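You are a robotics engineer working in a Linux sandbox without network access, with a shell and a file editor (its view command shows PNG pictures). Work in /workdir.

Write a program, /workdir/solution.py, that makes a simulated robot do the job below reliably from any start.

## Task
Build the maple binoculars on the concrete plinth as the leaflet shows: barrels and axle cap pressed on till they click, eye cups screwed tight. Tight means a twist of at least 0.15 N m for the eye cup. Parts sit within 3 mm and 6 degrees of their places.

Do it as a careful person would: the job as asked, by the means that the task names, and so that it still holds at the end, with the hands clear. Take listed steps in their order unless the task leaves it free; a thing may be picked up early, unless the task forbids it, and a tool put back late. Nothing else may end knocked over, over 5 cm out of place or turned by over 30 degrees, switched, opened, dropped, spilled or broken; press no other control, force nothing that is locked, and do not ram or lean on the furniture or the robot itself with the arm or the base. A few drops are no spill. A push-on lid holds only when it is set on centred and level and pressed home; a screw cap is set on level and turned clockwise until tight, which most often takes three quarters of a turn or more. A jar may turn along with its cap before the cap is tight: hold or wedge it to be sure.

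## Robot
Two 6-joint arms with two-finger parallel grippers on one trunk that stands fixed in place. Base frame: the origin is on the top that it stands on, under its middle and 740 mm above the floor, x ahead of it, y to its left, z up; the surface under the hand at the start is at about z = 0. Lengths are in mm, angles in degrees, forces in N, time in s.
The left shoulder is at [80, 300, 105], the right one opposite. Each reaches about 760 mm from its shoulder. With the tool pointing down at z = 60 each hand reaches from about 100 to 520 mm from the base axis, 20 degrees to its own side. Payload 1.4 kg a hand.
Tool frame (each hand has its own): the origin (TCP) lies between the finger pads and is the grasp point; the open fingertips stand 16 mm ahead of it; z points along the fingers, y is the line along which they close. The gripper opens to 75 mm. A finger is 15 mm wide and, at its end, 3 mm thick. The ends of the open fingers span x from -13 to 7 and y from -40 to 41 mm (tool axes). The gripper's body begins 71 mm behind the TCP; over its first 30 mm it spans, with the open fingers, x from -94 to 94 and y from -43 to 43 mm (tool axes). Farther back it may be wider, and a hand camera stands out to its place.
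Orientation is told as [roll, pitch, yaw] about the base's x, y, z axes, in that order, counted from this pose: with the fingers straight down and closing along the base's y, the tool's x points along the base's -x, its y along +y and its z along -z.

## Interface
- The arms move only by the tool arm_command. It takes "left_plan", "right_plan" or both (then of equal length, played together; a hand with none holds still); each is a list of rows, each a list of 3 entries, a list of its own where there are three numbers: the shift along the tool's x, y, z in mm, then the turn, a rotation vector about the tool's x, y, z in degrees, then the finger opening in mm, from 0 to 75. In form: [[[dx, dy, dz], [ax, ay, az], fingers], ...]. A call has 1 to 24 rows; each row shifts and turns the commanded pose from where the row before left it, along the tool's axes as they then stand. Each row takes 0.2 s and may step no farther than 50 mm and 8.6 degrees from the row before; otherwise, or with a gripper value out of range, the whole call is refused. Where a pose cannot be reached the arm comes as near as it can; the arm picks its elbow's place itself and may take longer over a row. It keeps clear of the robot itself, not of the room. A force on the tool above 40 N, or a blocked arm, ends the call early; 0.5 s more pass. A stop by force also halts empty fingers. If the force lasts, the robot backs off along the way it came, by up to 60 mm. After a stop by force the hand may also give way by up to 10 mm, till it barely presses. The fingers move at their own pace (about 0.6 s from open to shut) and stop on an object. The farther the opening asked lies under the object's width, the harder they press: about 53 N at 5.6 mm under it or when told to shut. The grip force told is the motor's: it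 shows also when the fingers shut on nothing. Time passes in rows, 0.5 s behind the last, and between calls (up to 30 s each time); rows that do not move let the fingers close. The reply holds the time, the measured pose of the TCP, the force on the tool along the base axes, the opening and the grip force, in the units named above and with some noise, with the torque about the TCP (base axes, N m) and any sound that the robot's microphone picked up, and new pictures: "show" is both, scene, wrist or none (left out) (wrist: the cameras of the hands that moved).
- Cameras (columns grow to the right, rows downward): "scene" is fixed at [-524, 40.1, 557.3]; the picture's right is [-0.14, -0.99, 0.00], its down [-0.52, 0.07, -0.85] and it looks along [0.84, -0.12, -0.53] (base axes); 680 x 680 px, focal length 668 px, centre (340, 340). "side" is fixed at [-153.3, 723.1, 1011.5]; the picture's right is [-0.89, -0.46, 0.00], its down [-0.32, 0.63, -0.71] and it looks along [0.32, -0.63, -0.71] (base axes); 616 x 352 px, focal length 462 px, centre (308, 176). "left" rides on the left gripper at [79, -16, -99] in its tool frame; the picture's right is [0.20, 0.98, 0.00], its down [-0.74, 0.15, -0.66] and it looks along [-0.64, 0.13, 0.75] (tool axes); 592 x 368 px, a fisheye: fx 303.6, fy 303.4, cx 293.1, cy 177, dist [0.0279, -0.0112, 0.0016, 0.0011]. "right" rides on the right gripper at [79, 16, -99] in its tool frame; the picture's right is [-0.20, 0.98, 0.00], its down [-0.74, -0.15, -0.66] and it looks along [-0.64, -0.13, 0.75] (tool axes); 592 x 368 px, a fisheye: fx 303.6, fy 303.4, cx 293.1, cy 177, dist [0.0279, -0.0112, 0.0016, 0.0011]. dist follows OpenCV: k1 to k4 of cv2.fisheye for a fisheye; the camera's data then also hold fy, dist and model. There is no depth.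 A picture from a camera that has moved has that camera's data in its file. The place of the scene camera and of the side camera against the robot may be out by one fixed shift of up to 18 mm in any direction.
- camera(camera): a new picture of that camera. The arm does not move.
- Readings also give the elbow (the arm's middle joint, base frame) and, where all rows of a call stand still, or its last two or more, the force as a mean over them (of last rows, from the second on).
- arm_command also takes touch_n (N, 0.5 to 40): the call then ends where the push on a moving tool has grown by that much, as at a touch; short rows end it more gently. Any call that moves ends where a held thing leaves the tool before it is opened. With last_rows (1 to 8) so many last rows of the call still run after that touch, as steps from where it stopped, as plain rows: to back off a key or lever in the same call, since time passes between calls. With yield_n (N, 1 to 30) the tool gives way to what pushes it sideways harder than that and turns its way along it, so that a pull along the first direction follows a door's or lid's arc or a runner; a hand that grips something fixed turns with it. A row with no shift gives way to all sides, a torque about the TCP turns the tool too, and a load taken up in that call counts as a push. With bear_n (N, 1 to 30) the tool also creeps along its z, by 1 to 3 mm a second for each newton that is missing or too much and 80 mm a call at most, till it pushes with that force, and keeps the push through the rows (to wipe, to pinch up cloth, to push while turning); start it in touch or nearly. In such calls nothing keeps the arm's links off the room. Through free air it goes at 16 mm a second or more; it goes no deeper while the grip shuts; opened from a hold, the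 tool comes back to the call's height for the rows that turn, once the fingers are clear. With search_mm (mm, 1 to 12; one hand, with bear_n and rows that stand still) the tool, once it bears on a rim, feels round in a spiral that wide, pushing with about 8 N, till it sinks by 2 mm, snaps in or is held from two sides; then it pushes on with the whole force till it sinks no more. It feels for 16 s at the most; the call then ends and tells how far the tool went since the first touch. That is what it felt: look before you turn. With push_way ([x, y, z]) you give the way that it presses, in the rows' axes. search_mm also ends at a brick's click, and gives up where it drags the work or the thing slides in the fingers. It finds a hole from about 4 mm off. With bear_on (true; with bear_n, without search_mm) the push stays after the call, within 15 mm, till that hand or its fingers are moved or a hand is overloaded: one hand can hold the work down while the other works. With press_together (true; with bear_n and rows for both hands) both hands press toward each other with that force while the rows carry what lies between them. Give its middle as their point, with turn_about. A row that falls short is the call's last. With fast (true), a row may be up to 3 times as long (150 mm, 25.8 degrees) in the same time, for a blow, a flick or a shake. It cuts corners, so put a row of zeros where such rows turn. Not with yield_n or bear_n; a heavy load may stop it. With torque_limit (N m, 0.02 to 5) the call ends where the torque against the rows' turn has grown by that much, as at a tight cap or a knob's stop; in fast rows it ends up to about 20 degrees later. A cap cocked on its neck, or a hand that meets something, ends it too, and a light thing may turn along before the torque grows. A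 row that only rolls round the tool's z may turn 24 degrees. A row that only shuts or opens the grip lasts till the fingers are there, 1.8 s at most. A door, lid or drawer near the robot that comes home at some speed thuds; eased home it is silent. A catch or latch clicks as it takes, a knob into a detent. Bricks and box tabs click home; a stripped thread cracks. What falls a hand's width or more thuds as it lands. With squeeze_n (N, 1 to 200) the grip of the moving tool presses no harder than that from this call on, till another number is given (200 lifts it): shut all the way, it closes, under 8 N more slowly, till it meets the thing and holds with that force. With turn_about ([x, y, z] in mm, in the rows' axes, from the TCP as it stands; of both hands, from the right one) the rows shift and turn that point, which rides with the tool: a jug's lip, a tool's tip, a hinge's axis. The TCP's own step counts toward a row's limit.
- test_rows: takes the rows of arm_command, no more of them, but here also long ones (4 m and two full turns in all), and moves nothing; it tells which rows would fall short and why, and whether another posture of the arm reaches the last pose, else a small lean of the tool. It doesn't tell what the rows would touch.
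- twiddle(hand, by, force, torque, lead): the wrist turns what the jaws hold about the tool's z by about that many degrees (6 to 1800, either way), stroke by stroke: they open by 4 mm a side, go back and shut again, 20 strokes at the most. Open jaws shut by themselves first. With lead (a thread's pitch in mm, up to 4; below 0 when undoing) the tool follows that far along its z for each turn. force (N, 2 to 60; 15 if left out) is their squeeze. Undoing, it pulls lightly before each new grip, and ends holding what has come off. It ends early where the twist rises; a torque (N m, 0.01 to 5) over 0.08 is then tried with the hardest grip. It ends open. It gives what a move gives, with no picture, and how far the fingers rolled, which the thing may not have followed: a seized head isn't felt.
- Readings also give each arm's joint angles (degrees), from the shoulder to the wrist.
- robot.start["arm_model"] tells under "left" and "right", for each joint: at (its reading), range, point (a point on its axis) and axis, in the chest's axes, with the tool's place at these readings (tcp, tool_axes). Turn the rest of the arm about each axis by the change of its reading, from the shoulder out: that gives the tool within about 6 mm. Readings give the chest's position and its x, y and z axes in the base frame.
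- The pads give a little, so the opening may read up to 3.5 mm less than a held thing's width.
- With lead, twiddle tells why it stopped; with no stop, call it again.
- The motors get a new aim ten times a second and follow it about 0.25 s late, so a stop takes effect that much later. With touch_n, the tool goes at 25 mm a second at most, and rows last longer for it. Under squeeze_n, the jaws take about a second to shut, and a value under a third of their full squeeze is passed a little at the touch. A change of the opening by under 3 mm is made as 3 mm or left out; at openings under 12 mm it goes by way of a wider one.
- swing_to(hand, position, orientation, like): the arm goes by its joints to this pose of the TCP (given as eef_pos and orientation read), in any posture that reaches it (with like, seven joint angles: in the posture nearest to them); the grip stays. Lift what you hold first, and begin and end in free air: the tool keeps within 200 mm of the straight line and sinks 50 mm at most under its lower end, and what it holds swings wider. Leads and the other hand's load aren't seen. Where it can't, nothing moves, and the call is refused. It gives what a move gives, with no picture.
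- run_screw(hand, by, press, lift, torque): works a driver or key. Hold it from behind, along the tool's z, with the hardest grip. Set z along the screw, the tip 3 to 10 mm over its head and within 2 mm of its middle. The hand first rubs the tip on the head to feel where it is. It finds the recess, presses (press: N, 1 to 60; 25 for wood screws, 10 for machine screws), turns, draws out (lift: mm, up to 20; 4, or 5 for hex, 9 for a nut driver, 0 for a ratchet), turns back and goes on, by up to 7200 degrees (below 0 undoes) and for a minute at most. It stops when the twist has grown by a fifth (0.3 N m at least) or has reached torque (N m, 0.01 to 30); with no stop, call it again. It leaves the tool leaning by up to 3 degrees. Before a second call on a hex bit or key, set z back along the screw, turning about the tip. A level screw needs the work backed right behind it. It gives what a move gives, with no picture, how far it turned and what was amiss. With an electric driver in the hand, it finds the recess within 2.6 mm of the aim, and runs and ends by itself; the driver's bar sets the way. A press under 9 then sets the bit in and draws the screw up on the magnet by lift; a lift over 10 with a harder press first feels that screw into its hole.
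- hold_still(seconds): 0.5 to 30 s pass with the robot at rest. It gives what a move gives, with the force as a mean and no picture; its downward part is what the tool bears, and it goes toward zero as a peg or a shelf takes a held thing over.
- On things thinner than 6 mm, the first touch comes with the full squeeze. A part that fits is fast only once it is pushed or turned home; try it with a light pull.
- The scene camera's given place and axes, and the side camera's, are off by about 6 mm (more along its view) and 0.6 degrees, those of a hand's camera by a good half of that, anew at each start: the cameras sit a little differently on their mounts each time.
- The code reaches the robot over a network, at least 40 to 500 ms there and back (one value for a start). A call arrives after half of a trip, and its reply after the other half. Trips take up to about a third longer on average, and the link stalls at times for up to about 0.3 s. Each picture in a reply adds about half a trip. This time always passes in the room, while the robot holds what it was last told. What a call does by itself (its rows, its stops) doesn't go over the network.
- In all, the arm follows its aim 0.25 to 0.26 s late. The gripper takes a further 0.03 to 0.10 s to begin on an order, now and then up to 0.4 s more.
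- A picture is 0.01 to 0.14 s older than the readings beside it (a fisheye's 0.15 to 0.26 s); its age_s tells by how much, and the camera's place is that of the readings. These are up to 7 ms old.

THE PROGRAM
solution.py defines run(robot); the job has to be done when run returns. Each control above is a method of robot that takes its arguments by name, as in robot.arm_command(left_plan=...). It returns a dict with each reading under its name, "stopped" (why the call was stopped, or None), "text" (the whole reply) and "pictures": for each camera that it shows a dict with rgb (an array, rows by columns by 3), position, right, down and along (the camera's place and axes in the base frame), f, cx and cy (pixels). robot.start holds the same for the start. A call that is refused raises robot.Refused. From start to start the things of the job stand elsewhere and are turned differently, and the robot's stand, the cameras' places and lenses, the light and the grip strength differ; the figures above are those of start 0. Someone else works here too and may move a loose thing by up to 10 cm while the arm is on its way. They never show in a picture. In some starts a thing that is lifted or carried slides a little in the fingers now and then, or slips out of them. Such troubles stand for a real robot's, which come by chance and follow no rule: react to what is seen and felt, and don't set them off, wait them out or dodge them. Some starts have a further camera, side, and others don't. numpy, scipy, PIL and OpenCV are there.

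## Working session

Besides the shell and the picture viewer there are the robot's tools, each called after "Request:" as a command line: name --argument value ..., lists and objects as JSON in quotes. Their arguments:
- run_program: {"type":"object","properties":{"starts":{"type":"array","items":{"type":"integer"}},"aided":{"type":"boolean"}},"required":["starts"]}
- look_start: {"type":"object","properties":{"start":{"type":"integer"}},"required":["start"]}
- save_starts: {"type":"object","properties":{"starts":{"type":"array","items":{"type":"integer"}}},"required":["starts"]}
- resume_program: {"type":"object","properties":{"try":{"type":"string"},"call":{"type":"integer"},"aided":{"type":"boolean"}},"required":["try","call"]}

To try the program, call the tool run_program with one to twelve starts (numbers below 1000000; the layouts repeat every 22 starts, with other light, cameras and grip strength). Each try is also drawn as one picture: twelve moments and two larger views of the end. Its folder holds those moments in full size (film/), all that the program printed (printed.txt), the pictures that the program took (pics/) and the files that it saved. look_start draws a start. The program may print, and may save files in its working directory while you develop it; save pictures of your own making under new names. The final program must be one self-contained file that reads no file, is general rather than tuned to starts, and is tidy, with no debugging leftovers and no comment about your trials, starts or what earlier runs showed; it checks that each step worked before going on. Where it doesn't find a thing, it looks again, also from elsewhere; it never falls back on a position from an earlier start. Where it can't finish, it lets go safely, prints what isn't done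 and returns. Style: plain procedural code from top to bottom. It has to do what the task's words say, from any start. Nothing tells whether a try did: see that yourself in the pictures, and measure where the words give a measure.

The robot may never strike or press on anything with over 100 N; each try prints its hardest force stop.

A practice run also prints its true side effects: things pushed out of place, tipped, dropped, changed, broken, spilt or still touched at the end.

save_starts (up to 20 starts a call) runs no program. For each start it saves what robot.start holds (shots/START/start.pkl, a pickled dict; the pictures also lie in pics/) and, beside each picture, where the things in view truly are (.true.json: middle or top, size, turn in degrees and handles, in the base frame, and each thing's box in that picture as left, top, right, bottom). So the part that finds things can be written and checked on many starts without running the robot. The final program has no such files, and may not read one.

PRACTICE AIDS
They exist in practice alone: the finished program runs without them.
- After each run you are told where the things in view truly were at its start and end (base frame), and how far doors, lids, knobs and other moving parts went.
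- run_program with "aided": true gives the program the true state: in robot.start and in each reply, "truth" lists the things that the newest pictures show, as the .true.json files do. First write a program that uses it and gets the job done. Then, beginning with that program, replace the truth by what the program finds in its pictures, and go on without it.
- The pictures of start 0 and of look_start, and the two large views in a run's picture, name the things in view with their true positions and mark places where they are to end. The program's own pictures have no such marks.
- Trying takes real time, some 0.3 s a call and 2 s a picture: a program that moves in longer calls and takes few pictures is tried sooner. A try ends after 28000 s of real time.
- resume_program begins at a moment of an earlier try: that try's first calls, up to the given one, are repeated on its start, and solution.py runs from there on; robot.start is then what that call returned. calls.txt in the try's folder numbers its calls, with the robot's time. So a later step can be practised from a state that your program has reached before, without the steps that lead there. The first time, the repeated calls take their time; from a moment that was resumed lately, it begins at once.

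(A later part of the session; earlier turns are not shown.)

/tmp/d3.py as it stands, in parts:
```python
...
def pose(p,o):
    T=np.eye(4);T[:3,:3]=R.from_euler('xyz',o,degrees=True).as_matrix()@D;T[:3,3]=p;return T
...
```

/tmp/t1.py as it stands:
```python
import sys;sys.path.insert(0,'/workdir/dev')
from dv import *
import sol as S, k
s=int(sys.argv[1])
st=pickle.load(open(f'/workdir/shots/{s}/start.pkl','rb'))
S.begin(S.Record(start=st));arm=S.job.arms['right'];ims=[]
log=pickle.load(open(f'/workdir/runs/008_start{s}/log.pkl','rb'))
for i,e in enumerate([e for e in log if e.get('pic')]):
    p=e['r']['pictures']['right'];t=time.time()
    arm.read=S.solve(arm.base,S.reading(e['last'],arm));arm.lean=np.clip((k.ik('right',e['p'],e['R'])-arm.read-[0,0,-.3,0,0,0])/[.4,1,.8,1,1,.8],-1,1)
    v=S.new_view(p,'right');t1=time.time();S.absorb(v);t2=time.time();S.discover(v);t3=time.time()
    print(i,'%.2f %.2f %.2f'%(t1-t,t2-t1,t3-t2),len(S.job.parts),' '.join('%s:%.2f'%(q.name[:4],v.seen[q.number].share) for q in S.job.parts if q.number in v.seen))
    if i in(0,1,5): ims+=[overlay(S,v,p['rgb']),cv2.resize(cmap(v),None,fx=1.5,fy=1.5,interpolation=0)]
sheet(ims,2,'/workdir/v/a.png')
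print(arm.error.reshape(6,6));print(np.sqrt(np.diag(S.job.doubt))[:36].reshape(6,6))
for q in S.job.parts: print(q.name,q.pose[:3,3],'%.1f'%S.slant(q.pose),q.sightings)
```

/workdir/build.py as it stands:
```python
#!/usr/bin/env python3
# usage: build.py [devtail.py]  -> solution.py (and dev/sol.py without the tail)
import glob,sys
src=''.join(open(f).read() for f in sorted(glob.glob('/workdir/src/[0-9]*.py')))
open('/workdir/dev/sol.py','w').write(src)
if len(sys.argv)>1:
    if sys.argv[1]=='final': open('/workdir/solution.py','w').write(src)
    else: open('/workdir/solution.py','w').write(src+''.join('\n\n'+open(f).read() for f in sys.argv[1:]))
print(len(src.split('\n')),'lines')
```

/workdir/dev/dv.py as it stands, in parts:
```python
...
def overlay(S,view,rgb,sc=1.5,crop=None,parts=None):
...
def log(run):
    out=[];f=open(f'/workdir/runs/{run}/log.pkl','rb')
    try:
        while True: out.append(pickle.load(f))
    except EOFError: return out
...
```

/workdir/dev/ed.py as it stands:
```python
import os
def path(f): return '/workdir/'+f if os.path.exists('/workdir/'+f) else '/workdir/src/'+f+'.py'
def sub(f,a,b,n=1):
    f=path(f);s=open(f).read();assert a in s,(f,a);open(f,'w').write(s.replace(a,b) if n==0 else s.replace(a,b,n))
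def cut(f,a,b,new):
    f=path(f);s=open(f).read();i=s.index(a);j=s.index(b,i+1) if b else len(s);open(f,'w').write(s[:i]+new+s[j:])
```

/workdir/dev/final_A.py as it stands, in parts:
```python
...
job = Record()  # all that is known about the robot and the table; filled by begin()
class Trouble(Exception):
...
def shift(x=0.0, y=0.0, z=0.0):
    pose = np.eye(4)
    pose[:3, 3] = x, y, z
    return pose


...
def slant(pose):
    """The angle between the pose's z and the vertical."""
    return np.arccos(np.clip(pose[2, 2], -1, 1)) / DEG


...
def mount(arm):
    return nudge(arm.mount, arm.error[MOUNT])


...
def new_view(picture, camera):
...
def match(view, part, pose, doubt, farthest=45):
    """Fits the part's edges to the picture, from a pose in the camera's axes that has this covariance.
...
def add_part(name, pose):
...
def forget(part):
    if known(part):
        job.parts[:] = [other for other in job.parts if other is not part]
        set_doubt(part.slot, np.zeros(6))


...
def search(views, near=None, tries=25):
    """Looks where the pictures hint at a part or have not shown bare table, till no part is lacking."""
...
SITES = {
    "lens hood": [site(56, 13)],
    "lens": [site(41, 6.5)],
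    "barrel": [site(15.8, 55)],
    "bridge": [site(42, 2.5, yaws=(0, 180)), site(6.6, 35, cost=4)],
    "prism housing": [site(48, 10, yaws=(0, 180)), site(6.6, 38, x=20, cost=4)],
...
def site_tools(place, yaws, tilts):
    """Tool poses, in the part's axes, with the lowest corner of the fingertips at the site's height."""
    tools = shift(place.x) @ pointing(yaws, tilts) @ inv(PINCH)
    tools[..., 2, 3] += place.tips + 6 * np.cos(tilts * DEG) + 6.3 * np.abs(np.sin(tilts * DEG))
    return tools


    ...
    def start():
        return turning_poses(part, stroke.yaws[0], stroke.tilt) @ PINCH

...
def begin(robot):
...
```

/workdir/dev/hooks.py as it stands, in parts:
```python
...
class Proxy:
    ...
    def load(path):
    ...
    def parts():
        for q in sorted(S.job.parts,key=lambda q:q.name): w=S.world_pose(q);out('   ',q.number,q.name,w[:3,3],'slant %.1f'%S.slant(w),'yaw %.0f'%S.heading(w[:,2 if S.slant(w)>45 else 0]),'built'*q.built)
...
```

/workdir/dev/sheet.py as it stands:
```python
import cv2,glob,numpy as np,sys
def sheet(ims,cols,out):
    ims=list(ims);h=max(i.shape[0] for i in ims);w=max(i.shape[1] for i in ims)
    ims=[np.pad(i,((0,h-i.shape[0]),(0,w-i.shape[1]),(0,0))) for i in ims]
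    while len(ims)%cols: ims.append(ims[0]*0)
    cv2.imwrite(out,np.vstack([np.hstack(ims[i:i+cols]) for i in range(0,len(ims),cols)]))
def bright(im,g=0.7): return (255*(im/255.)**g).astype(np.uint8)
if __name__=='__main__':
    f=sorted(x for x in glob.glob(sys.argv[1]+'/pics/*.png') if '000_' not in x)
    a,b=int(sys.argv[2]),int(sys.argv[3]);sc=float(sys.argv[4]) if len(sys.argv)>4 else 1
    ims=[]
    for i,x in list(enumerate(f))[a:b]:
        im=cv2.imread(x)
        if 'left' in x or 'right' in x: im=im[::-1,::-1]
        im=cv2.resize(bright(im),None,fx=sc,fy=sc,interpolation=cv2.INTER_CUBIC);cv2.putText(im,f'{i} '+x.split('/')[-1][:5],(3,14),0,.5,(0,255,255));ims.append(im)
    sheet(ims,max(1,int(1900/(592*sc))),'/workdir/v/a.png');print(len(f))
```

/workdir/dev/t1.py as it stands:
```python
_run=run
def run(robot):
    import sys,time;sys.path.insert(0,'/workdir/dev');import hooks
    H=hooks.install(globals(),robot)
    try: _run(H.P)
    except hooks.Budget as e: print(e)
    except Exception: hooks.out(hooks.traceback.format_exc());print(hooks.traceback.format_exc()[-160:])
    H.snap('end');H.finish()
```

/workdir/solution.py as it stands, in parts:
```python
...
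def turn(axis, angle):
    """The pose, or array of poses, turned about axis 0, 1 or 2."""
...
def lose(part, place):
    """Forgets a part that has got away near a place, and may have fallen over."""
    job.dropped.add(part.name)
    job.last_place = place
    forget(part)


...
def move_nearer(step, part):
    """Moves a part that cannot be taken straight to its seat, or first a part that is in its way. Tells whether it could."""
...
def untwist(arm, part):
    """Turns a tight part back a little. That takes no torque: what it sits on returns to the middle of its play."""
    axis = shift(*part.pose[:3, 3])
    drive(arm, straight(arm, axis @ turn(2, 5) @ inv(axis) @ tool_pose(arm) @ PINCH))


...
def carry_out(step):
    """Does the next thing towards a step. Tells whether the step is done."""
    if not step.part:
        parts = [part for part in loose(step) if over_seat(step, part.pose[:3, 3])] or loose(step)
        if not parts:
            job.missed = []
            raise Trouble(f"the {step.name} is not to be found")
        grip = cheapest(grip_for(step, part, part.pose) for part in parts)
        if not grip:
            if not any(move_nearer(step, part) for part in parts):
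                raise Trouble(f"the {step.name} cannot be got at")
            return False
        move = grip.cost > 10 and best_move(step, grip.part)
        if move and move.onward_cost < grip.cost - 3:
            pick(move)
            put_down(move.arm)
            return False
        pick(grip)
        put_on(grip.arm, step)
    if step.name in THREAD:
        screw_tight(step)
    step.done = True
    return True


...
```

View /tmp/ends.png

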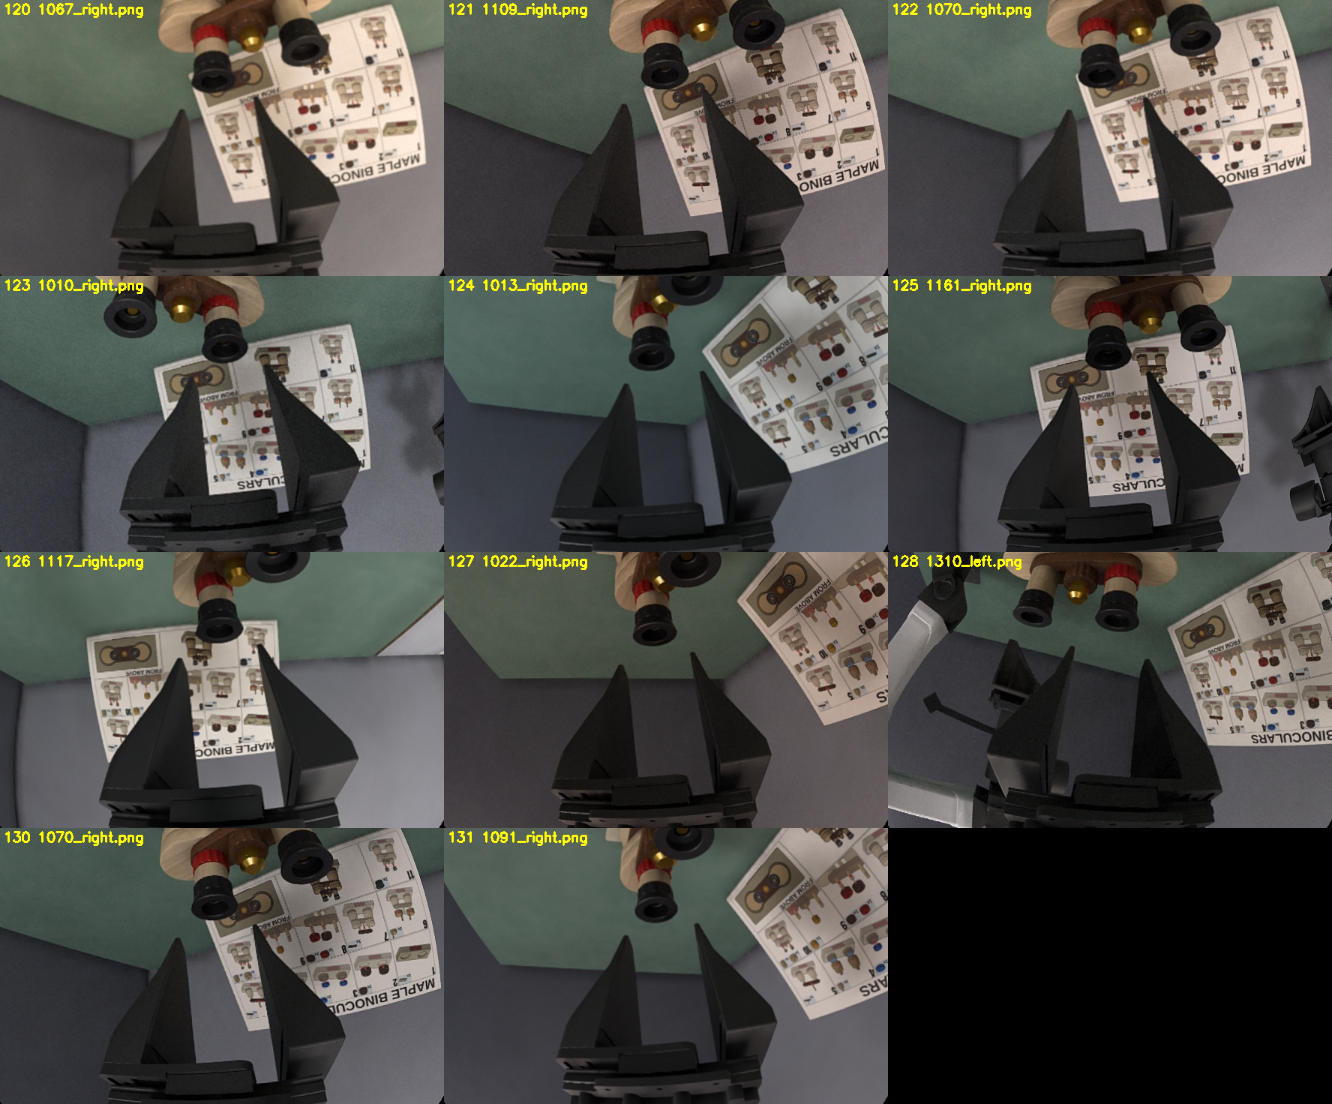

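View /tmp/a.png

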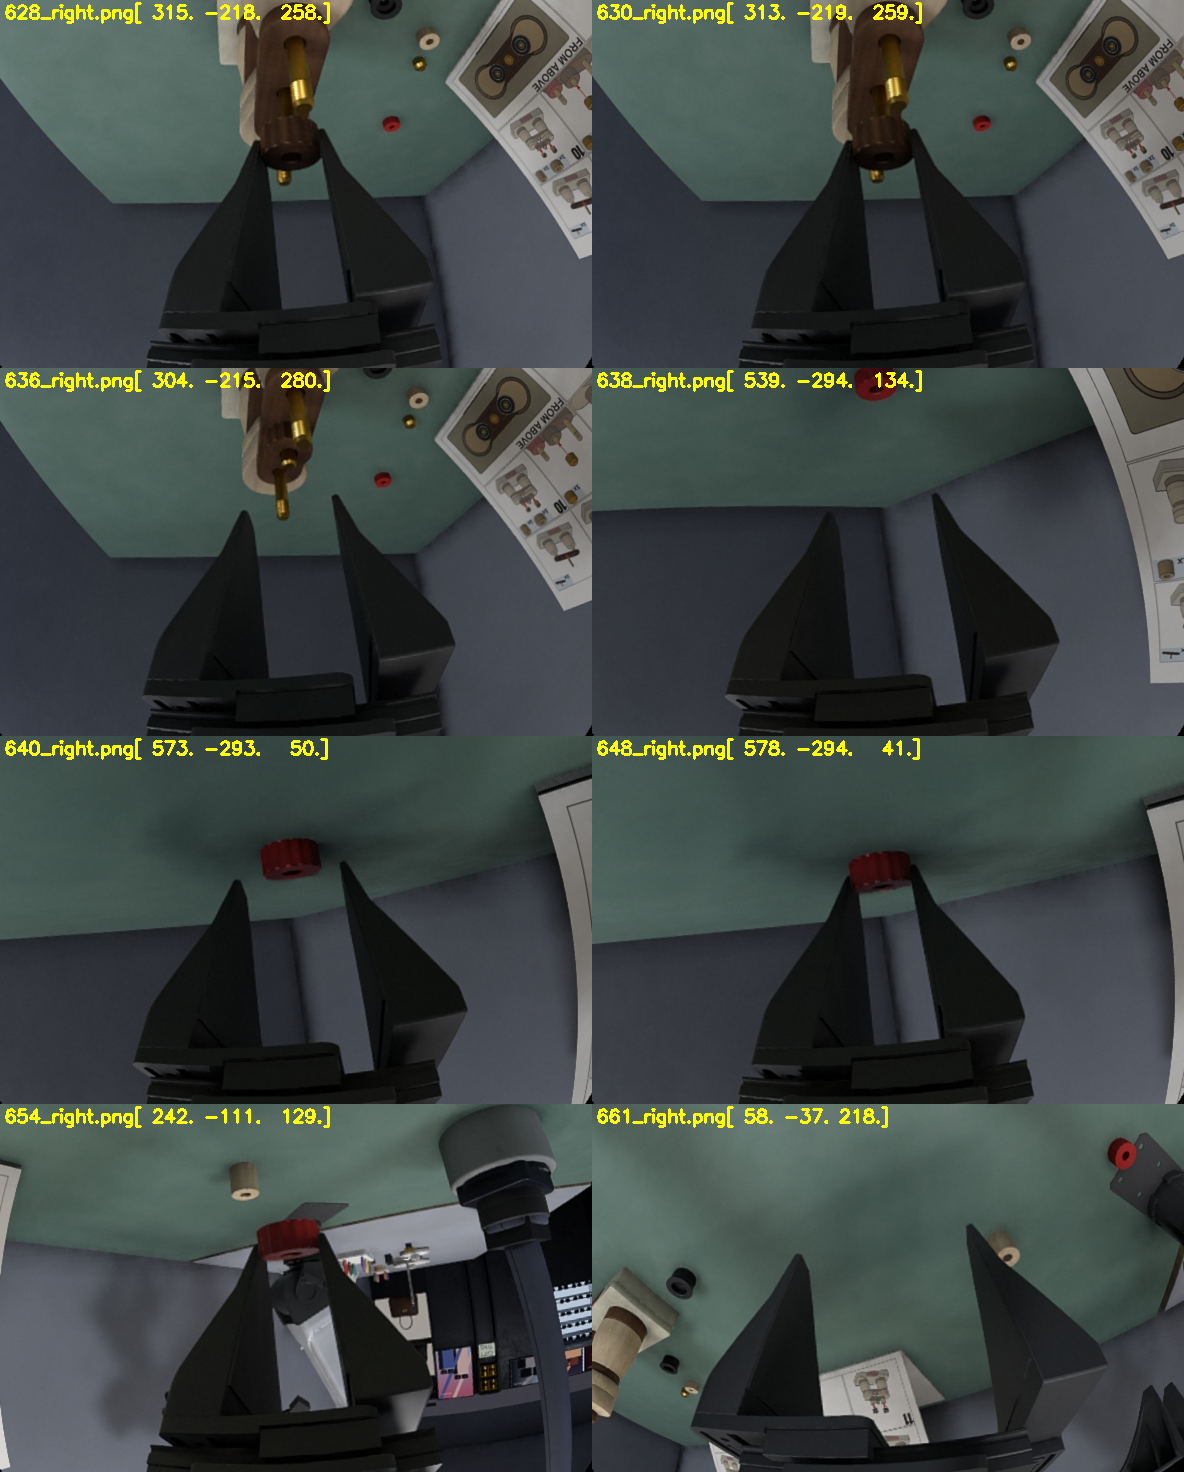

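Request:
save_starts --starts '[129]'

```text
shots/129: start.pkl, pics/000_scene.true.json, pics/000_right.true.json, pics/000_left.true.json, pics/000_side.true.json
```

```bash
cd /workdir; cat /tmp/off.py; cat dev/dv.py | head -60; cat runs/045_start129/pics/648_right.json; python3 - <<'E'
import re,glob,numpy as np
rows=[]
for f in glob.glob('/workdir/runs/04[0-3]*/log.txt')+glob.glob('/workdir/runs/03[5-9]*/log.txt'):
    cur=None
    for l in open(f):
        m=re.search(r' pick (right|left) ([a-z ]+)\d+ at .*? slant (\d+) w (\d+) cost \S+ tilt (-?\d+)',l)
        if m: cur=m
        m2=re.search(r'pick -> width (\S+) in hand off plan \[(.*?)\]',l)
        if m2 and cur and int(cur[3])<20: rows.append((cur[2],int(cur[5]),float(m2[1])-int(cur[4]),*map(float,m2[2].split())));cur=None
import collections
for lo,hi in((-50,0),(0,20),(20,30),(30,42),(42,52),(52,70)):
    a=np.array([r[2:] for r in rows if lo<=r[1]<hi and r[0] in('dioptre ring','focus ring','short eyepiece','axle cap','lens')])
    if len(a): print(lo,hi,len(a),'mean',a.mean(0).round(2),'sd',a.std(0).round(2),'max z',a[:,3].max())
E
```

```text
import numpy as np,cv2;import sys,os,time;sys.path.insert(0,'/workdir/dev');os.makedirs('/tmp/w',exist_ok=True);os.chdir('/tmp/w')
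import sol as S,hooks,types
H=hooks.install(vars(S),types.SimpleNamespace(start={},Refused=KeyError));hooks.out=print;H.out=print
import sys,pickle,time,json,glob;sys.path.insert(0,'/workdir/dev')
import numpy as np,cv2
from sheet import sheet,bright
np.set_printoptions(precision=2,suppress=True,linewidth=200)
def overlay(S,view,rgb,sc=1.5,crop=None,parts=None):
    im=cv2.resize(bright(rgb[...,::-1]),None,fx=sc,fy=sc,interpolation=cv2.INTER_CUBIC)
    for p in (parts or S.job.parts):
        if p.holder not in (None,view.arm) or not S.in_picture(view,p): continue
        A=S.seen_pose(view,p);P,_=S.visible_edges(view,p,A)
        for u in (S.project(view,S.apply(A,P))+.5)*sc-.5:
            im[min(int(u[1]+.5),im.shape[0]-1),min(int(u[0]+.5),im.shape[1]-1)]=(0,255,255) if p.number in view.seen else (255,0,255)
    for c in cv2.findContours(view.hand,cv2.RETR_LIST,cv2.CHAIN_APPROX_SIMPLE)[0]: cv2.polylines(im,[(c*sc).astype(np.int32)],True,(255,128,0))
    if crop: im=im[int(crop[1]*sc):int(crop[3]*sc),int(crop[0]*sc):int(crop[2]*sc)]
    return np.ascontiguousarray(im[::-1,::-1])
PAL=np.array([(60,140,60),(150,150,150),(200,230,230),(110,190,240),(30,60,130),(0,0,255),(255,80,0),(0,220,255),(160,120,60),(0,0,0)],np.uint8)
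def cmap(view): return np.ascontiguousarray(PAL[view.colours][::-1,::-1])
def things(s):
    th={}
    for f in sorted(glob.glob(f'/workdir/shots/{s%22}/pics/*.true.json')):
        for t in json.load(open(f))['things']: th[(t['name'],tuple(t['centre']))]=t
    return list(th.values())
def log(run):
    out=[];f=open(f'/workdir/runs/{run}/log.pkl','rb')
    try:
        while True: out.append(pickle.load(f))
    except EOFError: return out
def recs(f):
    out=[];f=open(f,'rb')
    try:
        while True: out.append(pickle.load(f))
    except EOFError: return out
def show(run,nums,cols=2,crop=None,sc=1,name='a'):
    ims=[]
    for n in nums:
        im=cv2.imread(f'/workdir/runs/{run}/ov/{n:04d}.jpg')
        if crop: im=im[crop[1]:crop[3],crop[0]:crop[2]].copy();cv2.putText(im,str(n),(3,14),0,.5,(0,255,255))
        ims.append(cv2.resize(im,None,fx=sc,fy=sc,interpolation=cv2.INTER_CUBIC))
    sheet(ims,cols,f'/workdir/v/{name}.png')
{"position": [577.6, -293.6, 40.6], "right": [0.1355, 0.9729, 0.187], "down": [-0.0298, -0.1847, 0.9823], "along": [0.9903, -0.1388, 0.0039], "f": 303.6, "cx": 293.1, "cy": 177.0, "fy": 303.4, "dist": [0.0279, -0.0112, 0.0016, 0.0011], "model": "fisheye", "age_s": 0.177}-50 0 8 mean [-1.35  0.73 -0.11  0.07 -0.15 -0.43  0.  ] sd [0.45 2.42 0.78 0.62 0.39 0.36 0.15] max z 0.76
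0 20 95 mean [-1.43  0.15  0.12  0.27  0.01 -0.27 -0.01] sd [0.27 0.65 1.   0.68 0.45 0.46 0.17] max z 2.22
20 30 178 mean [-1.25  0.06  0.15  0.17  0.03 -0.25 -0.03] sd [0.67 0.86 0.98 0.62 0.37 0.48 0.2 ] max z 2.63
30 42 67 mean [-1.59  0.3  -0.22  0.08  0.01  0.01 -0.04] sd [0.57 1.77 1.   1.09 0.36 0.52 0.23] max z 5.7
42 52 15 mean [-1.14 -0.31 -0.39 -0.15 -0.08 -0.07 -0.03] sd [0.66 1.14 0.86 0.75 0.33 0.45 0.16] max z 1.29
```

```bash
cd /workdir; cat > /tmp/q2.py <<'E'
exec(open('/tmp/off.py').read())
import pickle,json
from dv import *
st=pickle.load(open('/workdir/shots/129/start.pkl','rb'))
S.begin(types.SimpleNamespace(start=st,Refused=KeyError))
arm=S.job.arms['right'];ims=[]
for n,name,tilt in((628,'focus ring',35),(648,'dioptre ring',60),(654,'dioptre ring',60)):
    p=json.load(open(f'/workdir/runs/045_start129/pics/{n}_right.json'));p['rgb']=cv2.imread(f'/workdir/runs/045_start129/pics/{n}_right.png')[...,::-1].copy()
    arm.width=25;v=S.new_view(p,'right');S.job.parts[:]=[]
    T=v.pose@S.inv(arm.mount);print(n,'tool',T[:3,3],'z',T[:3,2],'tilt',180-S.slant(T))
    best=None
    for tl in(tilt-12,tilt-6,tilt):
      for dz in(0,3,6):
        q=S.add_part(name,np.eye(4));q.holder=arm;q.pose=S.inv(arm.mount)@S.shift(z=dz)@S.inv(S.site_tools(S.SITES[name][0],np.array(0.),np.array(float(tl))))
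        f=S.match(v,q,q.pose,np.diag([3,3,3,4,4,4.])**2);S.forget(q)
        if f and(not best or f.share>best.share): best=f
    q.pose=best.pose;S.job.parts.append(q);M=arm.mount@best.pose;ax=M[:3,2]
    print('  share %.2f'%best.share,'origin in tool',M[:3,3],'axis',ax,'tilt',np.degrees(np.arccos(-ax[2])),'axis pts',[M[:3,3]+h*ax for h in(0,6,12)])
    ims.append(overlay(S,v,p['rgb'],4,(220,90,380,220)))
cv2.imwrite('/tmp/a.png',np.hstack(ims))
E
python3 /tmp/q2.py
```

```text
628 tool [ 411.03 -283.02  205.63] z [ 0.43 -0.17 -0.89] tilt 27.234919278906517
  share 0.89 origin in tool [ 7.96 -1.97 16.05] axis [-0.42  0.01 -0.91] tilt 24.626855901382026 axis pts [array([ 7.96, -1.97, 16.05]), array([ 5.46, -1.9 , 10.6 ]), array([ 2.96, -1.83,  5.14])]
648 tool [ 704.2  -309.11   37.53] z [ 0.77  0.02 -0.64] tilt 50.12660983936814
  share 0.97 origin in tool [13.31 -1.83 14.82] axis [-0.71  0.01 -0.7 ] tilt 45.57637399750192 axis pts [array([13.31, -1.83, 14.82]), array([ 9.02, -1.77, 10.62]), array([ 4.74, -1.72,  6.42])]
654 tool [193.95   6.6  120.96] z [-0.33  0.66 -0.68] tilt 47.40449334640883
  share 0.99 origin in tool [13.27 -1.74 14.95] axis [-0.71  0.01 -0.7 ] tilt 45.548196086826586 axis pts [array([13.27, -1.74, 14.95]), array([ 8.98, -1.7 , 10.74]), array([ 4.7 , -1.66,  6.54])]
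```

View /tmp/a.png

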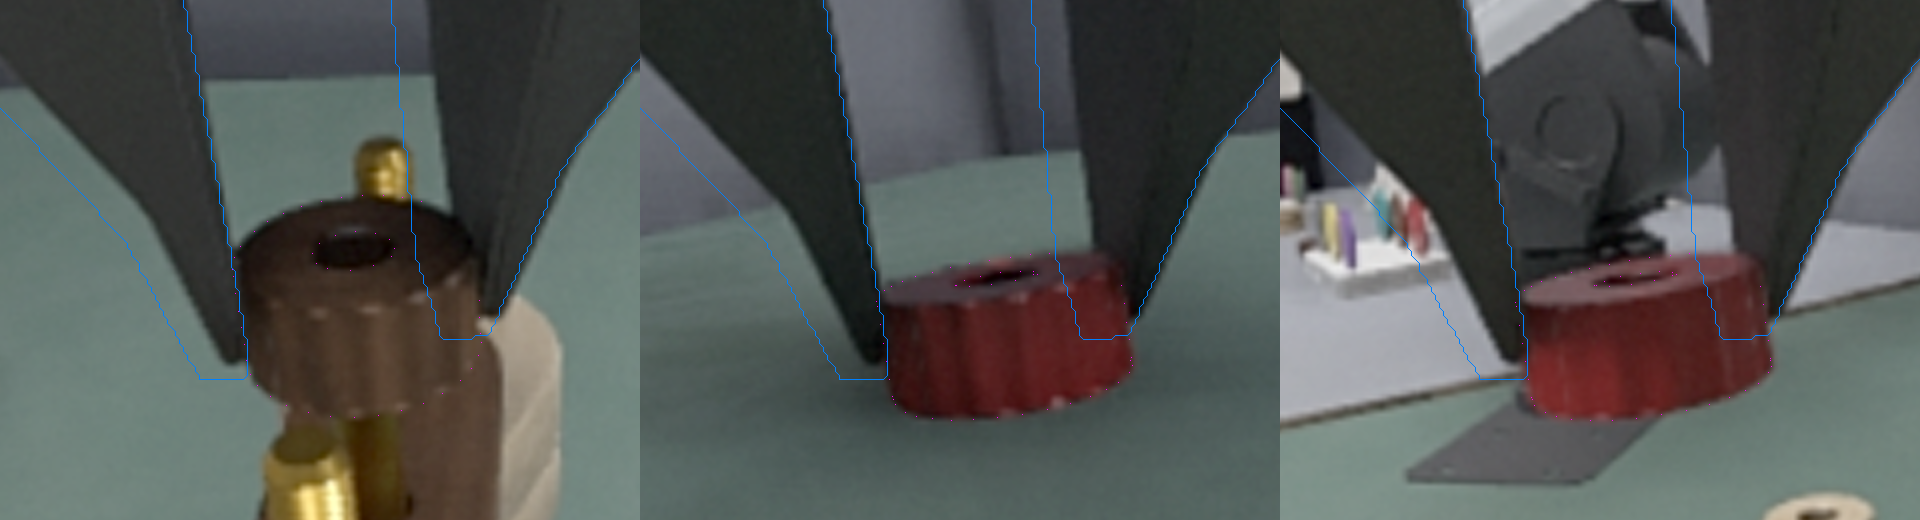

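```bash
cd /workdir; cat /tmp/q1.py; cat > /tmp/q3.py <<'E'
import sys;sys.path.insert(0,'/workdir/dev')
from dv import *
run=sys.argv[1];L=log(run)
txt=open(f'/workdir/runs/{run}/log.txt').read().split('\n')
import re
ns=[int(re.match(r'\[(\d+)\]',l)[1]) for l in txt if 'turn_through -> True' in l]
for n0 in ns:
    print('tight at',n0)
    for n,name,kw,r in L:
        if n0-3<=n<=n0+5 or n in(n0-9,n0-20,n0-40):
            t=r.get('truth') or []
            if isinstance(t,dict): t=t['things']
            a=[k for k in kw if k.endswith('_plan')];a=a[0][:-5] if a else None
            print(n,name,a and (r[a+'_wrist_torque'][2],r[a+'_gripper_width'],r[a+'_orientation']),[(x['name'].split()[-1],x.get('turn',x.get('yaw'))) for x in t if x['name'].split()[-1] in('plinth','bridge','housing','cup','yoke')])
E
python3 - <<'E'
import sys;sys.path.insert(0,'/workdir/dev')
from dv import *
L=log('043_start66');print(str(L[-30][3].get('truth'))[:900])
E
python3 /tmp/q3.py 043_start66
```

```text
import sys;sys.path.insert(0,'/workdir/dev')
from dv import *
run,a,b,arm=sys.argv[1],int(sys.argv[2]),int(sys.argv[3]),sys.argv[4];names=sys.argv[5:]
for n,name,kw,r in log(run):
    if a<=n<=b:
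        print(n,name[:6],*[r.get(arm+k) for k in('_eef_pos','_orientation','_force','_gripper_width')],r.get('heard') or '',*[(t['centre'],t.get('tilt')) for t in r.get('truth') or [] if t['name'] in names])
[{'name': 'concrete plinth', 'centre': [227.0, -72.0, 16.0], 'size': [190.0, 91.0, 32.0], 'yaw': 133.0, 'tilt': 0, 'foot_top_z': [0.0, 32.0]}, {'name': 'axle bridge', 'centre': [226.0, -72.0, 137.0], 'size': [146.0, 41.0, 74.0], 'yaw': 133.0, 'tilt': 0, 'foot_top_z': [100.0, 174.0]}, {'name': 'eyepiece yoke', 'centre': [226.0, -72.0, 148.0], 'size': [94.0, 30.0, 11.0], 'yaw': 134.0, 'tilt': 0, 'foot_top_z': [142.0, 153.0]}, {'name': 'lens hood', 'centre': [191.0, -34.0, 39.0], 'size': [56.0, 56.0, 33.0], 'yaw': 140.0, 'tilt': 0, 'foot_top_z': [22.0, 55.0]}, {'name': 'objective lens', 'centre': [191.0, -34.0, 56.0], 'size': [41.0, 41.0, 15.0], 'yaw': 85.0, 'tilt': 0, 'foot_top_z': [48.0, 63.0]}, {'name': 'prism housing', 'centre': [257.0, -106.0, 149.0], 'size': [60.0, 48.0, 78.0], 'yaw': -50.0, 'tilt': 0, 'foot_top_z': [110.0, 188.0]}, {'name': 'lens hood', 'centre': [261.0, -111.0, 39.0
tight at 907
867 arm_command (-0.04, 42.6, [-4.7, -26.1, 99.1]) [('plinth', 133.0), ('bridge', 133.0), ('yoke', 134.0), ('housing', -51.0), ('housing', 134.0), ('cup', -147.0)]
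887 arm_command (0.19, 27.4, [-0.5, -28.4, 41.7]) [('plinth', 133.0), ('bridge', 133.0), ('yoke', 133.0), ('housing', -51.0), ('housing', 134.0), ('cup', -147.0)]
898 swing_to None [('plinth', 133.0), ('bridge', 133.0), ('yoke', 133.0), ('housing', -51.0), ('housing', 134.0), ('cup', -147.0)]
904 arm_command (0.33, 27.5, [-3.0, -28.1, 68.8]) [('plinth', 133.0), ('bridge', 132.0), ('yoke', 131.0), ('housing', -53.0), ('housing', 133.0), ('cup', -147.0)]
905 arm_command (0.38, 27.5, [-2.6, -28.5, 63.8]) [('plinth', 133.0), ('bridge', 131.0), ('yoke', 131.0), ('housing', -53.0), ('housing', 132.0), ('cup', -147.0)]
906 arm_command (0.45, 27.5, [-2.3, -28.5, 59.3]) [('plinth', 133.0), ('bridge', 131.0), ('yoke', 130.0), ('housing', -54.0), ('housing', 132.0), ('cup', -147.0)]
907 arm_command (0.49, 27.5, [-2.0, -28.8, 54.5]) [('plinth', 133.0), ('bridge', 130.0), ('yoke', 129.0), ('housing', -55.0), ('housing', 131.0), ('cup', -147.0)]
908 arm_command (-0.08, 27.5, [-2.5, -28.7, 59.7]) [('plinth', 133.0), ('bridge', 133.0), ('yoke', 134.0), ('housing', -50.0), ('housing', 134.0), ('cup', -147.0)]
909 arm_command (-0.04, 42.6, [-2.5, -28.7, 59.6]) [('plinth', 133.0), ('bridge', 133.0), ('yoke', 134.0), ('housing', -50.0), ('housing', 134.0), ('cup', -147.0)]
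910 arm_command (0.0, 42.6, [-2.6, -28.8, 59.6]) [('plinth', 133.0), ('bridge', 133.0), ('yoke', 134.0), ('housing', -50.0), ('housing', 134.0), ('cup', -147.0)]
911 camera None [('plinth', 133.0), ('bridge', 133.0), ('yoke', 134.0), ('housing', -50.0), ('housing', 134.0), ('cup', -147.0)]
912 arm_command (-0.04, 42.6, [-1.8, -8.3, 1.9]) [('plinth', 133.0), ('bridge', 133.0), ('yoke', 134.0), ('housing', -50.0), ('housing', 134.0), ('cup', -147.0)]
tight at 1064
1024 arm_command (-0.08, 43.4, [4.1, -32.1, -118.7]) [('plinth', 133.0), ('bridge', 133.0), ('yoke', 134.0), ('housing', -50.0), ('housing', 129.0), ('cup', -91.0)]
1044 swing_to None [('plinth', 133.0), ('bridge', 133.0), ('yoke', 134.0), ('housing', -50.0), ('housing', 129.0), ('cup', 90.0)]
1055 arm_command (-0.01, 42.6, [-1.4, -32.1, -26.4]) [('plinth', 133.0), ('bridge', 133.0), ('yoke', 134.0), ('housing', -50.0), ('housing', 128.0), ('cup', 0.0)]
1061 swing_to None [('plinth', 133.0), ('bridge', 132.0), ('yoke', 133.0), ('housing', -51.0), ('housing', 128.0), ('cup', -23.0)]
1062 arm_command (0.42, 27.5, [0.1, -33.1, -55.2]) [('plinth', 133.0), ('bridge', 131.0), ('yoke', 132.0), ('housing', -52.0), ('housing', 127.0), ('cup', -29.0)]
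1063 arm_command (0.46, 27.5, [0.3, -33.3, -60.0]) [('plinth', 133.0), ('bridge', 131.0), ('yoke', 132.0), ('housing', -52.0), ('housing', 126.0), ('cup', -34.0)]
1064 arm_command (0.5, 27.5, [0.6, -33.5, -64.8]) [('plinth', 133.0), ('bridge', 130.0), ('yoke', 131.0), ('housing', -53.0), ('housing', 125.0), ('cup', -38.0)]
1065 arm_command (-0.06, 27.5, [0.1, -33.5, -59.8]) [('plinth', 133.0), ('bridge', 134.0), ('yoke', 135.0), ('housing', -49.0), ('housing', 130.0), ('cup', -34.0)]
1066 arm_command (0.03, 43.5, [0.1, -33.5, -59.9]) [('plinth', 133.0), ('bridge', 133.0), ('yoke', 135.0), ('housing', -49.0), ('housing', 129.0), ('cup', -35.0)]
1067 arm_command (0.04, 43.5, [0.1, -33.5, -59.6]) [('plinth', 133.0), ('bridge', 133.0), ('yoke', 135.0), ('housing', -49.0), ('housing', 129.0), ('cup', -35.0)]
1068 camera None [('plinth', 133.0), ('bridge', 133.0), ('yoke', 135.0), ('housing', -49.0), ('housing', 129.0), ('cup', -35.0)]
1069 arm_command (0.01, 43.5, [-0.2, -34.0, -59.3]) [('plinth', 133.0), ('bridge', 133.0), ('yoke', 135.0), ('housing', -49.0), ('housing', 129.0), ('cup', -35.0)]
```

```bash
cd /workdir; cat > /tmp/q4.py <<'E'
import sys;sys.path.insert(0,'/workdir/dev')
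from dv import *
import re,os
for d in sorted(sum([glob.glob('/workdir/runs/'+a+'*') for a in sys.argv[1:]],[])):
    run=os.path.basename(d)
    if not os.path.exists(d+'/log.txt'): continue
    txt=open(d+'/log.txt').read().split('\n');L={x[0]:x for x in log(run)};free=[]
    for l in txt:
        m=re.match(r'\[(\d+)\]\s+turn_through -> (\w+) Tz (\[.*?\])',l)
        if not m: continue
        tz=eval(m[3])
        if m[2]=='False': free.append(max(tz[1:] or [0]));continue
        n=int(m[1]);out=[]
        for k in(n,n+3):
            t=L[k][3].get('truth') or [];y=lambda nm:[x['yaw'] for x in t if x['name'].endswith(nm)]
            if not y('plinth'): out.append(None);continue
            p=y('plinth')[0];w=lambda a:int((a-p+90)%180-90)
            out.append(([w(a) for a in y('bridge')+y('yoke')+y('housing')],[int(a) for a in y('cup')]))
        print(run[4:],'n',len(free),'free max',[x for x in free if x][-4:],'last',tz[-6:],*out);free=[]
E
python3 /tmp/q4.py 043
```

```text
start66 n 14 free max [0.2] last [-0.07, 0.31, 0.33, 0.38, 0.45, 0.49] ([-3, -4, -8, -2], [-147]) ([0, 1, -3, 1], [-147])
start66 n 14 free max [0.22] last [-0.11, 0.42, 0.46, 0.5] ([-3, -2, -6, -8], [-38]) ([0, 2, -2, -4], [-35])
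start67 n 13 free max [] last [-0.11, 0.37, 0.4, 0.46] ([-3, -3, -3, -8], [16]) ([-1, 1, -1, -3], [20])
start67 n 14 free max [] last [-0.09, 0.32, 0.44, 0.45, 0.5] ([-4, -3, -9, -7], [16]) ([0, 1, -5, -3], [20])
start68 n 18 free max [] last [-0.08, 0.27, 0.34, 0.39, 0.42, 0.5] ([-5, -6, -10, -3], [-178]) ([-1, 0, -4, -1], [-178])
start68 n 18 free max [] last [-0.14, 0.3, 0.37, 0.4, 0.46] ([-4, -3, -8, -9], [-122]) ([0, 1, -3, -4], [-117])
start70 n 13 free max [] last [-0.08, 0.29, 0.31, 0.41, 0.43, 0.46] ([-4, -5, -4, -10], [-24]) ([0, 1, 1, -4], [-18])
start70 n 14 free max [] last [-0.08, 0.34, 0.35, 0.42, 0.49, 0.5] ([-5, -3, -9, -8], [-23]) ([0, 1, -5, -3], [-18])
start71 n 14 free max [0.46] last [-0.12, 0.54] ([-3, -4, -3, -9], [175]) ([0, 1, 0, -4], [175])
start71 n 14 free max [] last [-0.12, 0.34, 0.36, 0.41, 0.5] ([-2, -1, -6, -6], [166]) ([1, 2, -3, -3], [169])
start72 n 14 free max [] last [-0.08, 0.39, 0.49, 0.5] ([-4, -5, -9, -3], [103]) ([0, 0, -4, 0], [103])
start72 n 14 free max [] last [-0.08, 0.43, 0.46, 0.52] ([-4, -2, -7, -9], [106]) ([0, 2, -3, -5], [110])
start73 n 14 free max [0.19] last [-0.08, 0.47, 0.54] ([-3, -4, -8, -1], [151]) ([0, 1, -4, 0], [151])
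start73 n 14 free max [] last [0.41, 0.41, 0.19, 0.48, 0.47, 0.53] ([-4, -3, -8, -9], [-90]) ([1, 2, -3, -4], [-85])
start74 n 13 free max [] last [-0.14, 0.3, 0.31, 0.4, 0.43, 0.49] ([-3, -5, -2, -9], [61]) ([0, 0, 1, -4], [61])
start74 n 14 free max [] last [0.25, 0.34, 0.33, 0.38, 0.47, 0.49] ([-4, -3, -8, -7], [-163]) ([0, 1, -4, -3], [-159])
start75 n 14 free max [0.39] last [-0.1, 0.46, 0.52] ([-3, -4, -2, -9], [-127]) ([0, 0, 1, -4], [-127])
start75 n 14 free max [] last [-0.1, 0.29, 0.35, 0.4, 0.46, 0.45] ([-4, -3, -9, -7], [-86]) ([0, 1, -5, -3], [-82])
start76 n 13 free max [] last [-0.09, 0.31, 0.37, 0.45, 0.44] ([-3, -4, -3, -9], [-33]) ([0, 2, 1, -4], [-28])
start76 n 14 free max [] last [0.32, 0.22, 0.21, 0.4, 0.43, 0.45] ([-2, -1, -6, -6], [-30]) ([1, 3, -2, -2], [-27])
start77 n 14 free max [] last [-0.07, 0.37, 0.46, 0.53] ([-3, -4, -9, -2], [-77]) ([0, 1, -4, 1], [-77])
start77 n 14 free max [] last [-0.08, 0.43, 0.53] ([-3, -1, -6, -7], [-49]) ([1, 3, -2, -4], [-45])
```

```bash
cd /workdir; python3 - <<'E'
import sys;sys.path.insert(0,'dev')
from ed import *
sub('8_build','axis @ turn(2, 5) @ inv(axis)','axis @ turn(2, 8) @ inv(axis)')
sub('9_run','''            if not any(move_nearer(step, part) for part in parts):
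                raise Trouble''','''            if not any(move_nearer(step, part) for part in parts):
                lose(parts[0], parts[0].pose[:3, 3])
                raise Trouble''')
E
sed -n 1401p solution.py; sed -n 1739p solution.py
python3 - <<'E'
import cv2,glob,numpy as np,json
ps=sorted(glob.glob('/workdir/runs/045_start128/pics/*.png'),key=lambda f:int(f.split('/')[-1].split('_')[0]))
for p in ps[:110]:
    j=json.load(open(p[:-3]+'json'));print(p.split('/')[-1][:-4],np.round(j['position']).astype(int),end='; ')
E
```

```text
        return (np.minimum(white, 3) / 3 - 3 * np.minimum(bare, 2) / 2).reshape(MAP_SHAPE), np.minimum(bare, 1).reshape(MAP_SHAPE)
            found.append(Record(arm=arm, tools=group.tools[order], tilts=group.tilts[order], cost=cost[order], width=group.width))
000_scene [-445  818  454]; 000_left [321 276 214]; 000_right [ 322 -279  221]; 000_side [-598  885 1094]; 008_right [  97 -202  252]; 012_right [  66 -215  262]; 014_right [ 117 -162  265]; 018_right [ 146 -327  248]; 021_right [ 147 -326  269]; 025_right [ 181 -210  236]; 029_left [ 97 200 250]; 033_left [ 63 205 263]; 036_left [122 151 272]; 040_left [156 320 241]; 042_left [160 322 266]; 046_left [194 204 243]; 051_right [ 270 -250  241]; 054_right [ 274 -268  172]; 061_right [ 273 -273  160]; 066_right [  88 -541  129]; 070_right [  87 -542   48]; 075_right [  53 -530  120]; 080_right [ 134 -148  211]; 084_right [ 163 -152   80]; 091_right [ 163 -155   73]; 098_right [  88 -586  242]; 102_right [  87 -583  163]; 106_right [  62 -582  229]; 112_right [ 307 -378  180]; 115_right [ 314 -382  111]; 119_right [ 316 -384  102]; 125_right [ 147 -201  201]; 129_right [ 145 -200  153]; 133_right [ 146 -199  142]; 136_right [ 146 -197  141]; 138_right [ 147 -198  141]; 147_right [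 141 -209  187]; 152_left [296 183 176]; 154_left [303 180 108]; 160_left [305 179  99]; 163_left [215  -8 198]; 166_left [212  -9 148]; 168_left [214  -8 137]; 171_left [216  -7 138]; 174_left [216  -7 138]; 176_left [215  -8 138]; 181_left [216  -8 136]; 185_left [216  -8 136]; 189_left [215  -7 137]; 194_left [215  -8 139]; 198_left [216  -7 137]; 201_left [215 -10 137]; 204_left [218  -7 137]; 209_left [217  -8 137]; 213_left [214 -10 138]; 216_left [214  -9 138]; 222_left [215  -9 137]; 226_left [216 -11 137]; 229_left [216  -9 137]; 232_left [215  -9 137]; 234_left [215  -9 137]; 237_left [214 -11 137]; 242_left [215 -10 137]; 244_left [217  -9 137]; 249_left [217  -9 137]; 252_left [219  -7 138]; 256_left [217  -7 137]; 259_left [217  -6 138]; 264_left [217  -7 138]; 268_left [212 -14 138]; 271_left [215  -9 138]; 274_left [214 -11 138]; 278_left [214 -12 138]; 283_left [213 -12 140]; 287_left [213 -10 141]; 290_left [214  -9 137]; 293_left [214  -8 140]; 296_left [214  -8 139]; 302_left [215  -9 138]; 306_left [218  -7 137]; 309_left [216 -10 137]; 312_left [217 -10 137]; 317_left [217 -10 136]; 322_left [214 -10 137]; 325_left [211 -14 138]; 328_left [212 -13 138]; 330_left [212 -13 138]; 332_left [212 -13 138]; 337_left [213 -13 139]; 342_left [219  -7 137]; 345_left [219  -7 137]; 350_left [220  -7 138]; 354_left [218  -6 138]; 357_left [215 -10 139]; 360_left [214  -9 138]; 363_left [215  -9 139]; 368_left [215  -9 137]; 374_left [216  -8 199]; 376_left [ 72  92 201]; 379_left [ 71  91 111]; 384_left [ 67 100 179]; 387_left [ 65 101 178]; 389_left [ 69  94 108]; 395_left [ 71  92 101]; 399_left [243  18 196]; 402_left [242  17 143]; 407_left [244  16 136]; 410_left [246  16 136]; 414_left [244  15 136]; 417_left [244  16 136]; 
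```

```bash
cd /workdir; python3 - <<'E'
import cv2,glob,numpy as np,json
ims=[]
for n in(160,168,181,216,252,306,368,407,414):
    im=cv2.imread(f'/workdir/runs/045_start128/pics/{n}_left.png')[::-1,::-1][90:368,120:480];im=cv2.resize(im,None,fx=1.5,fy=1.5,interpolation=cv2.INTER_CUBIC);cv2.putText(im,str(n),(4,18),0,.6,(0,255,255),2);ims.append(im)
cv2.imwrite('/tmp/a.png',np.vstack([np.hstack(ims[i:i+3]) for i in range(0,9,3)]))
E
```

```text
(no output)
```

View /tmp/a.png

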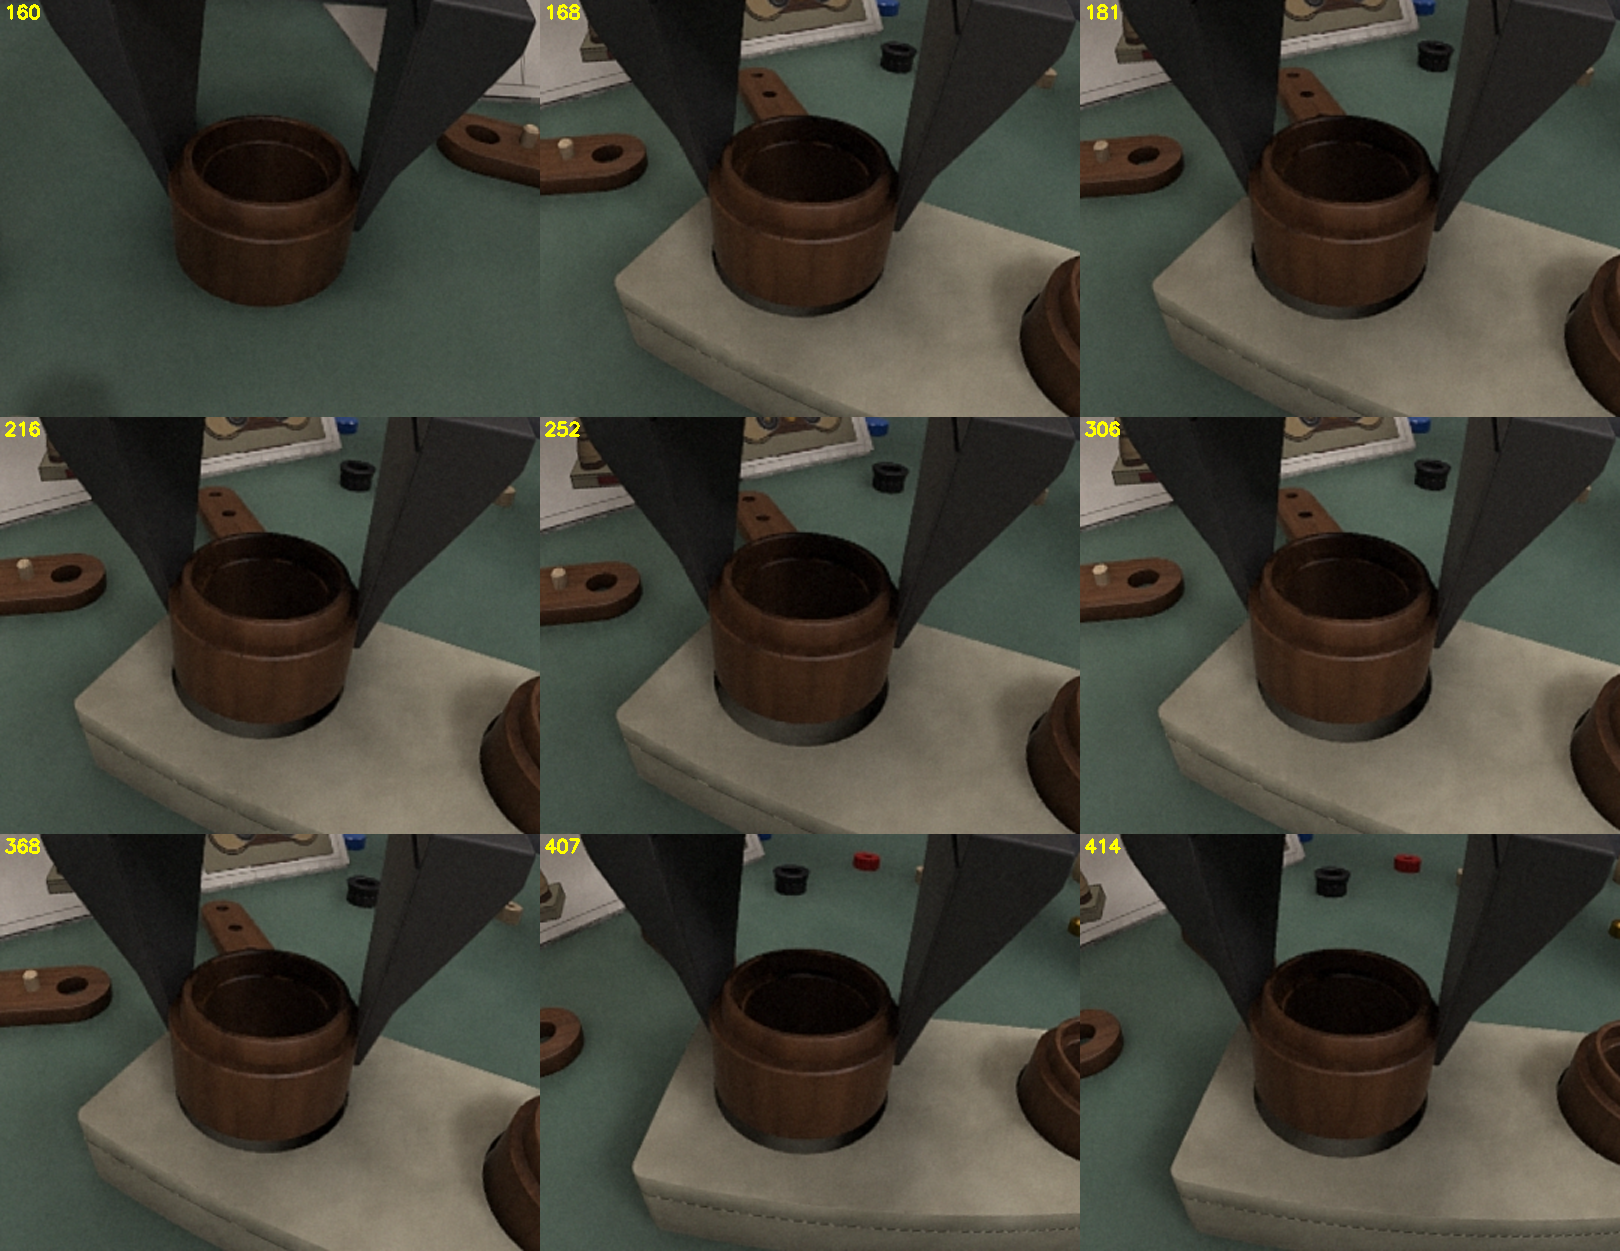

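```bash
cd /workdir; ./build.py dev/t1.py
```

```text
2644 lines
```

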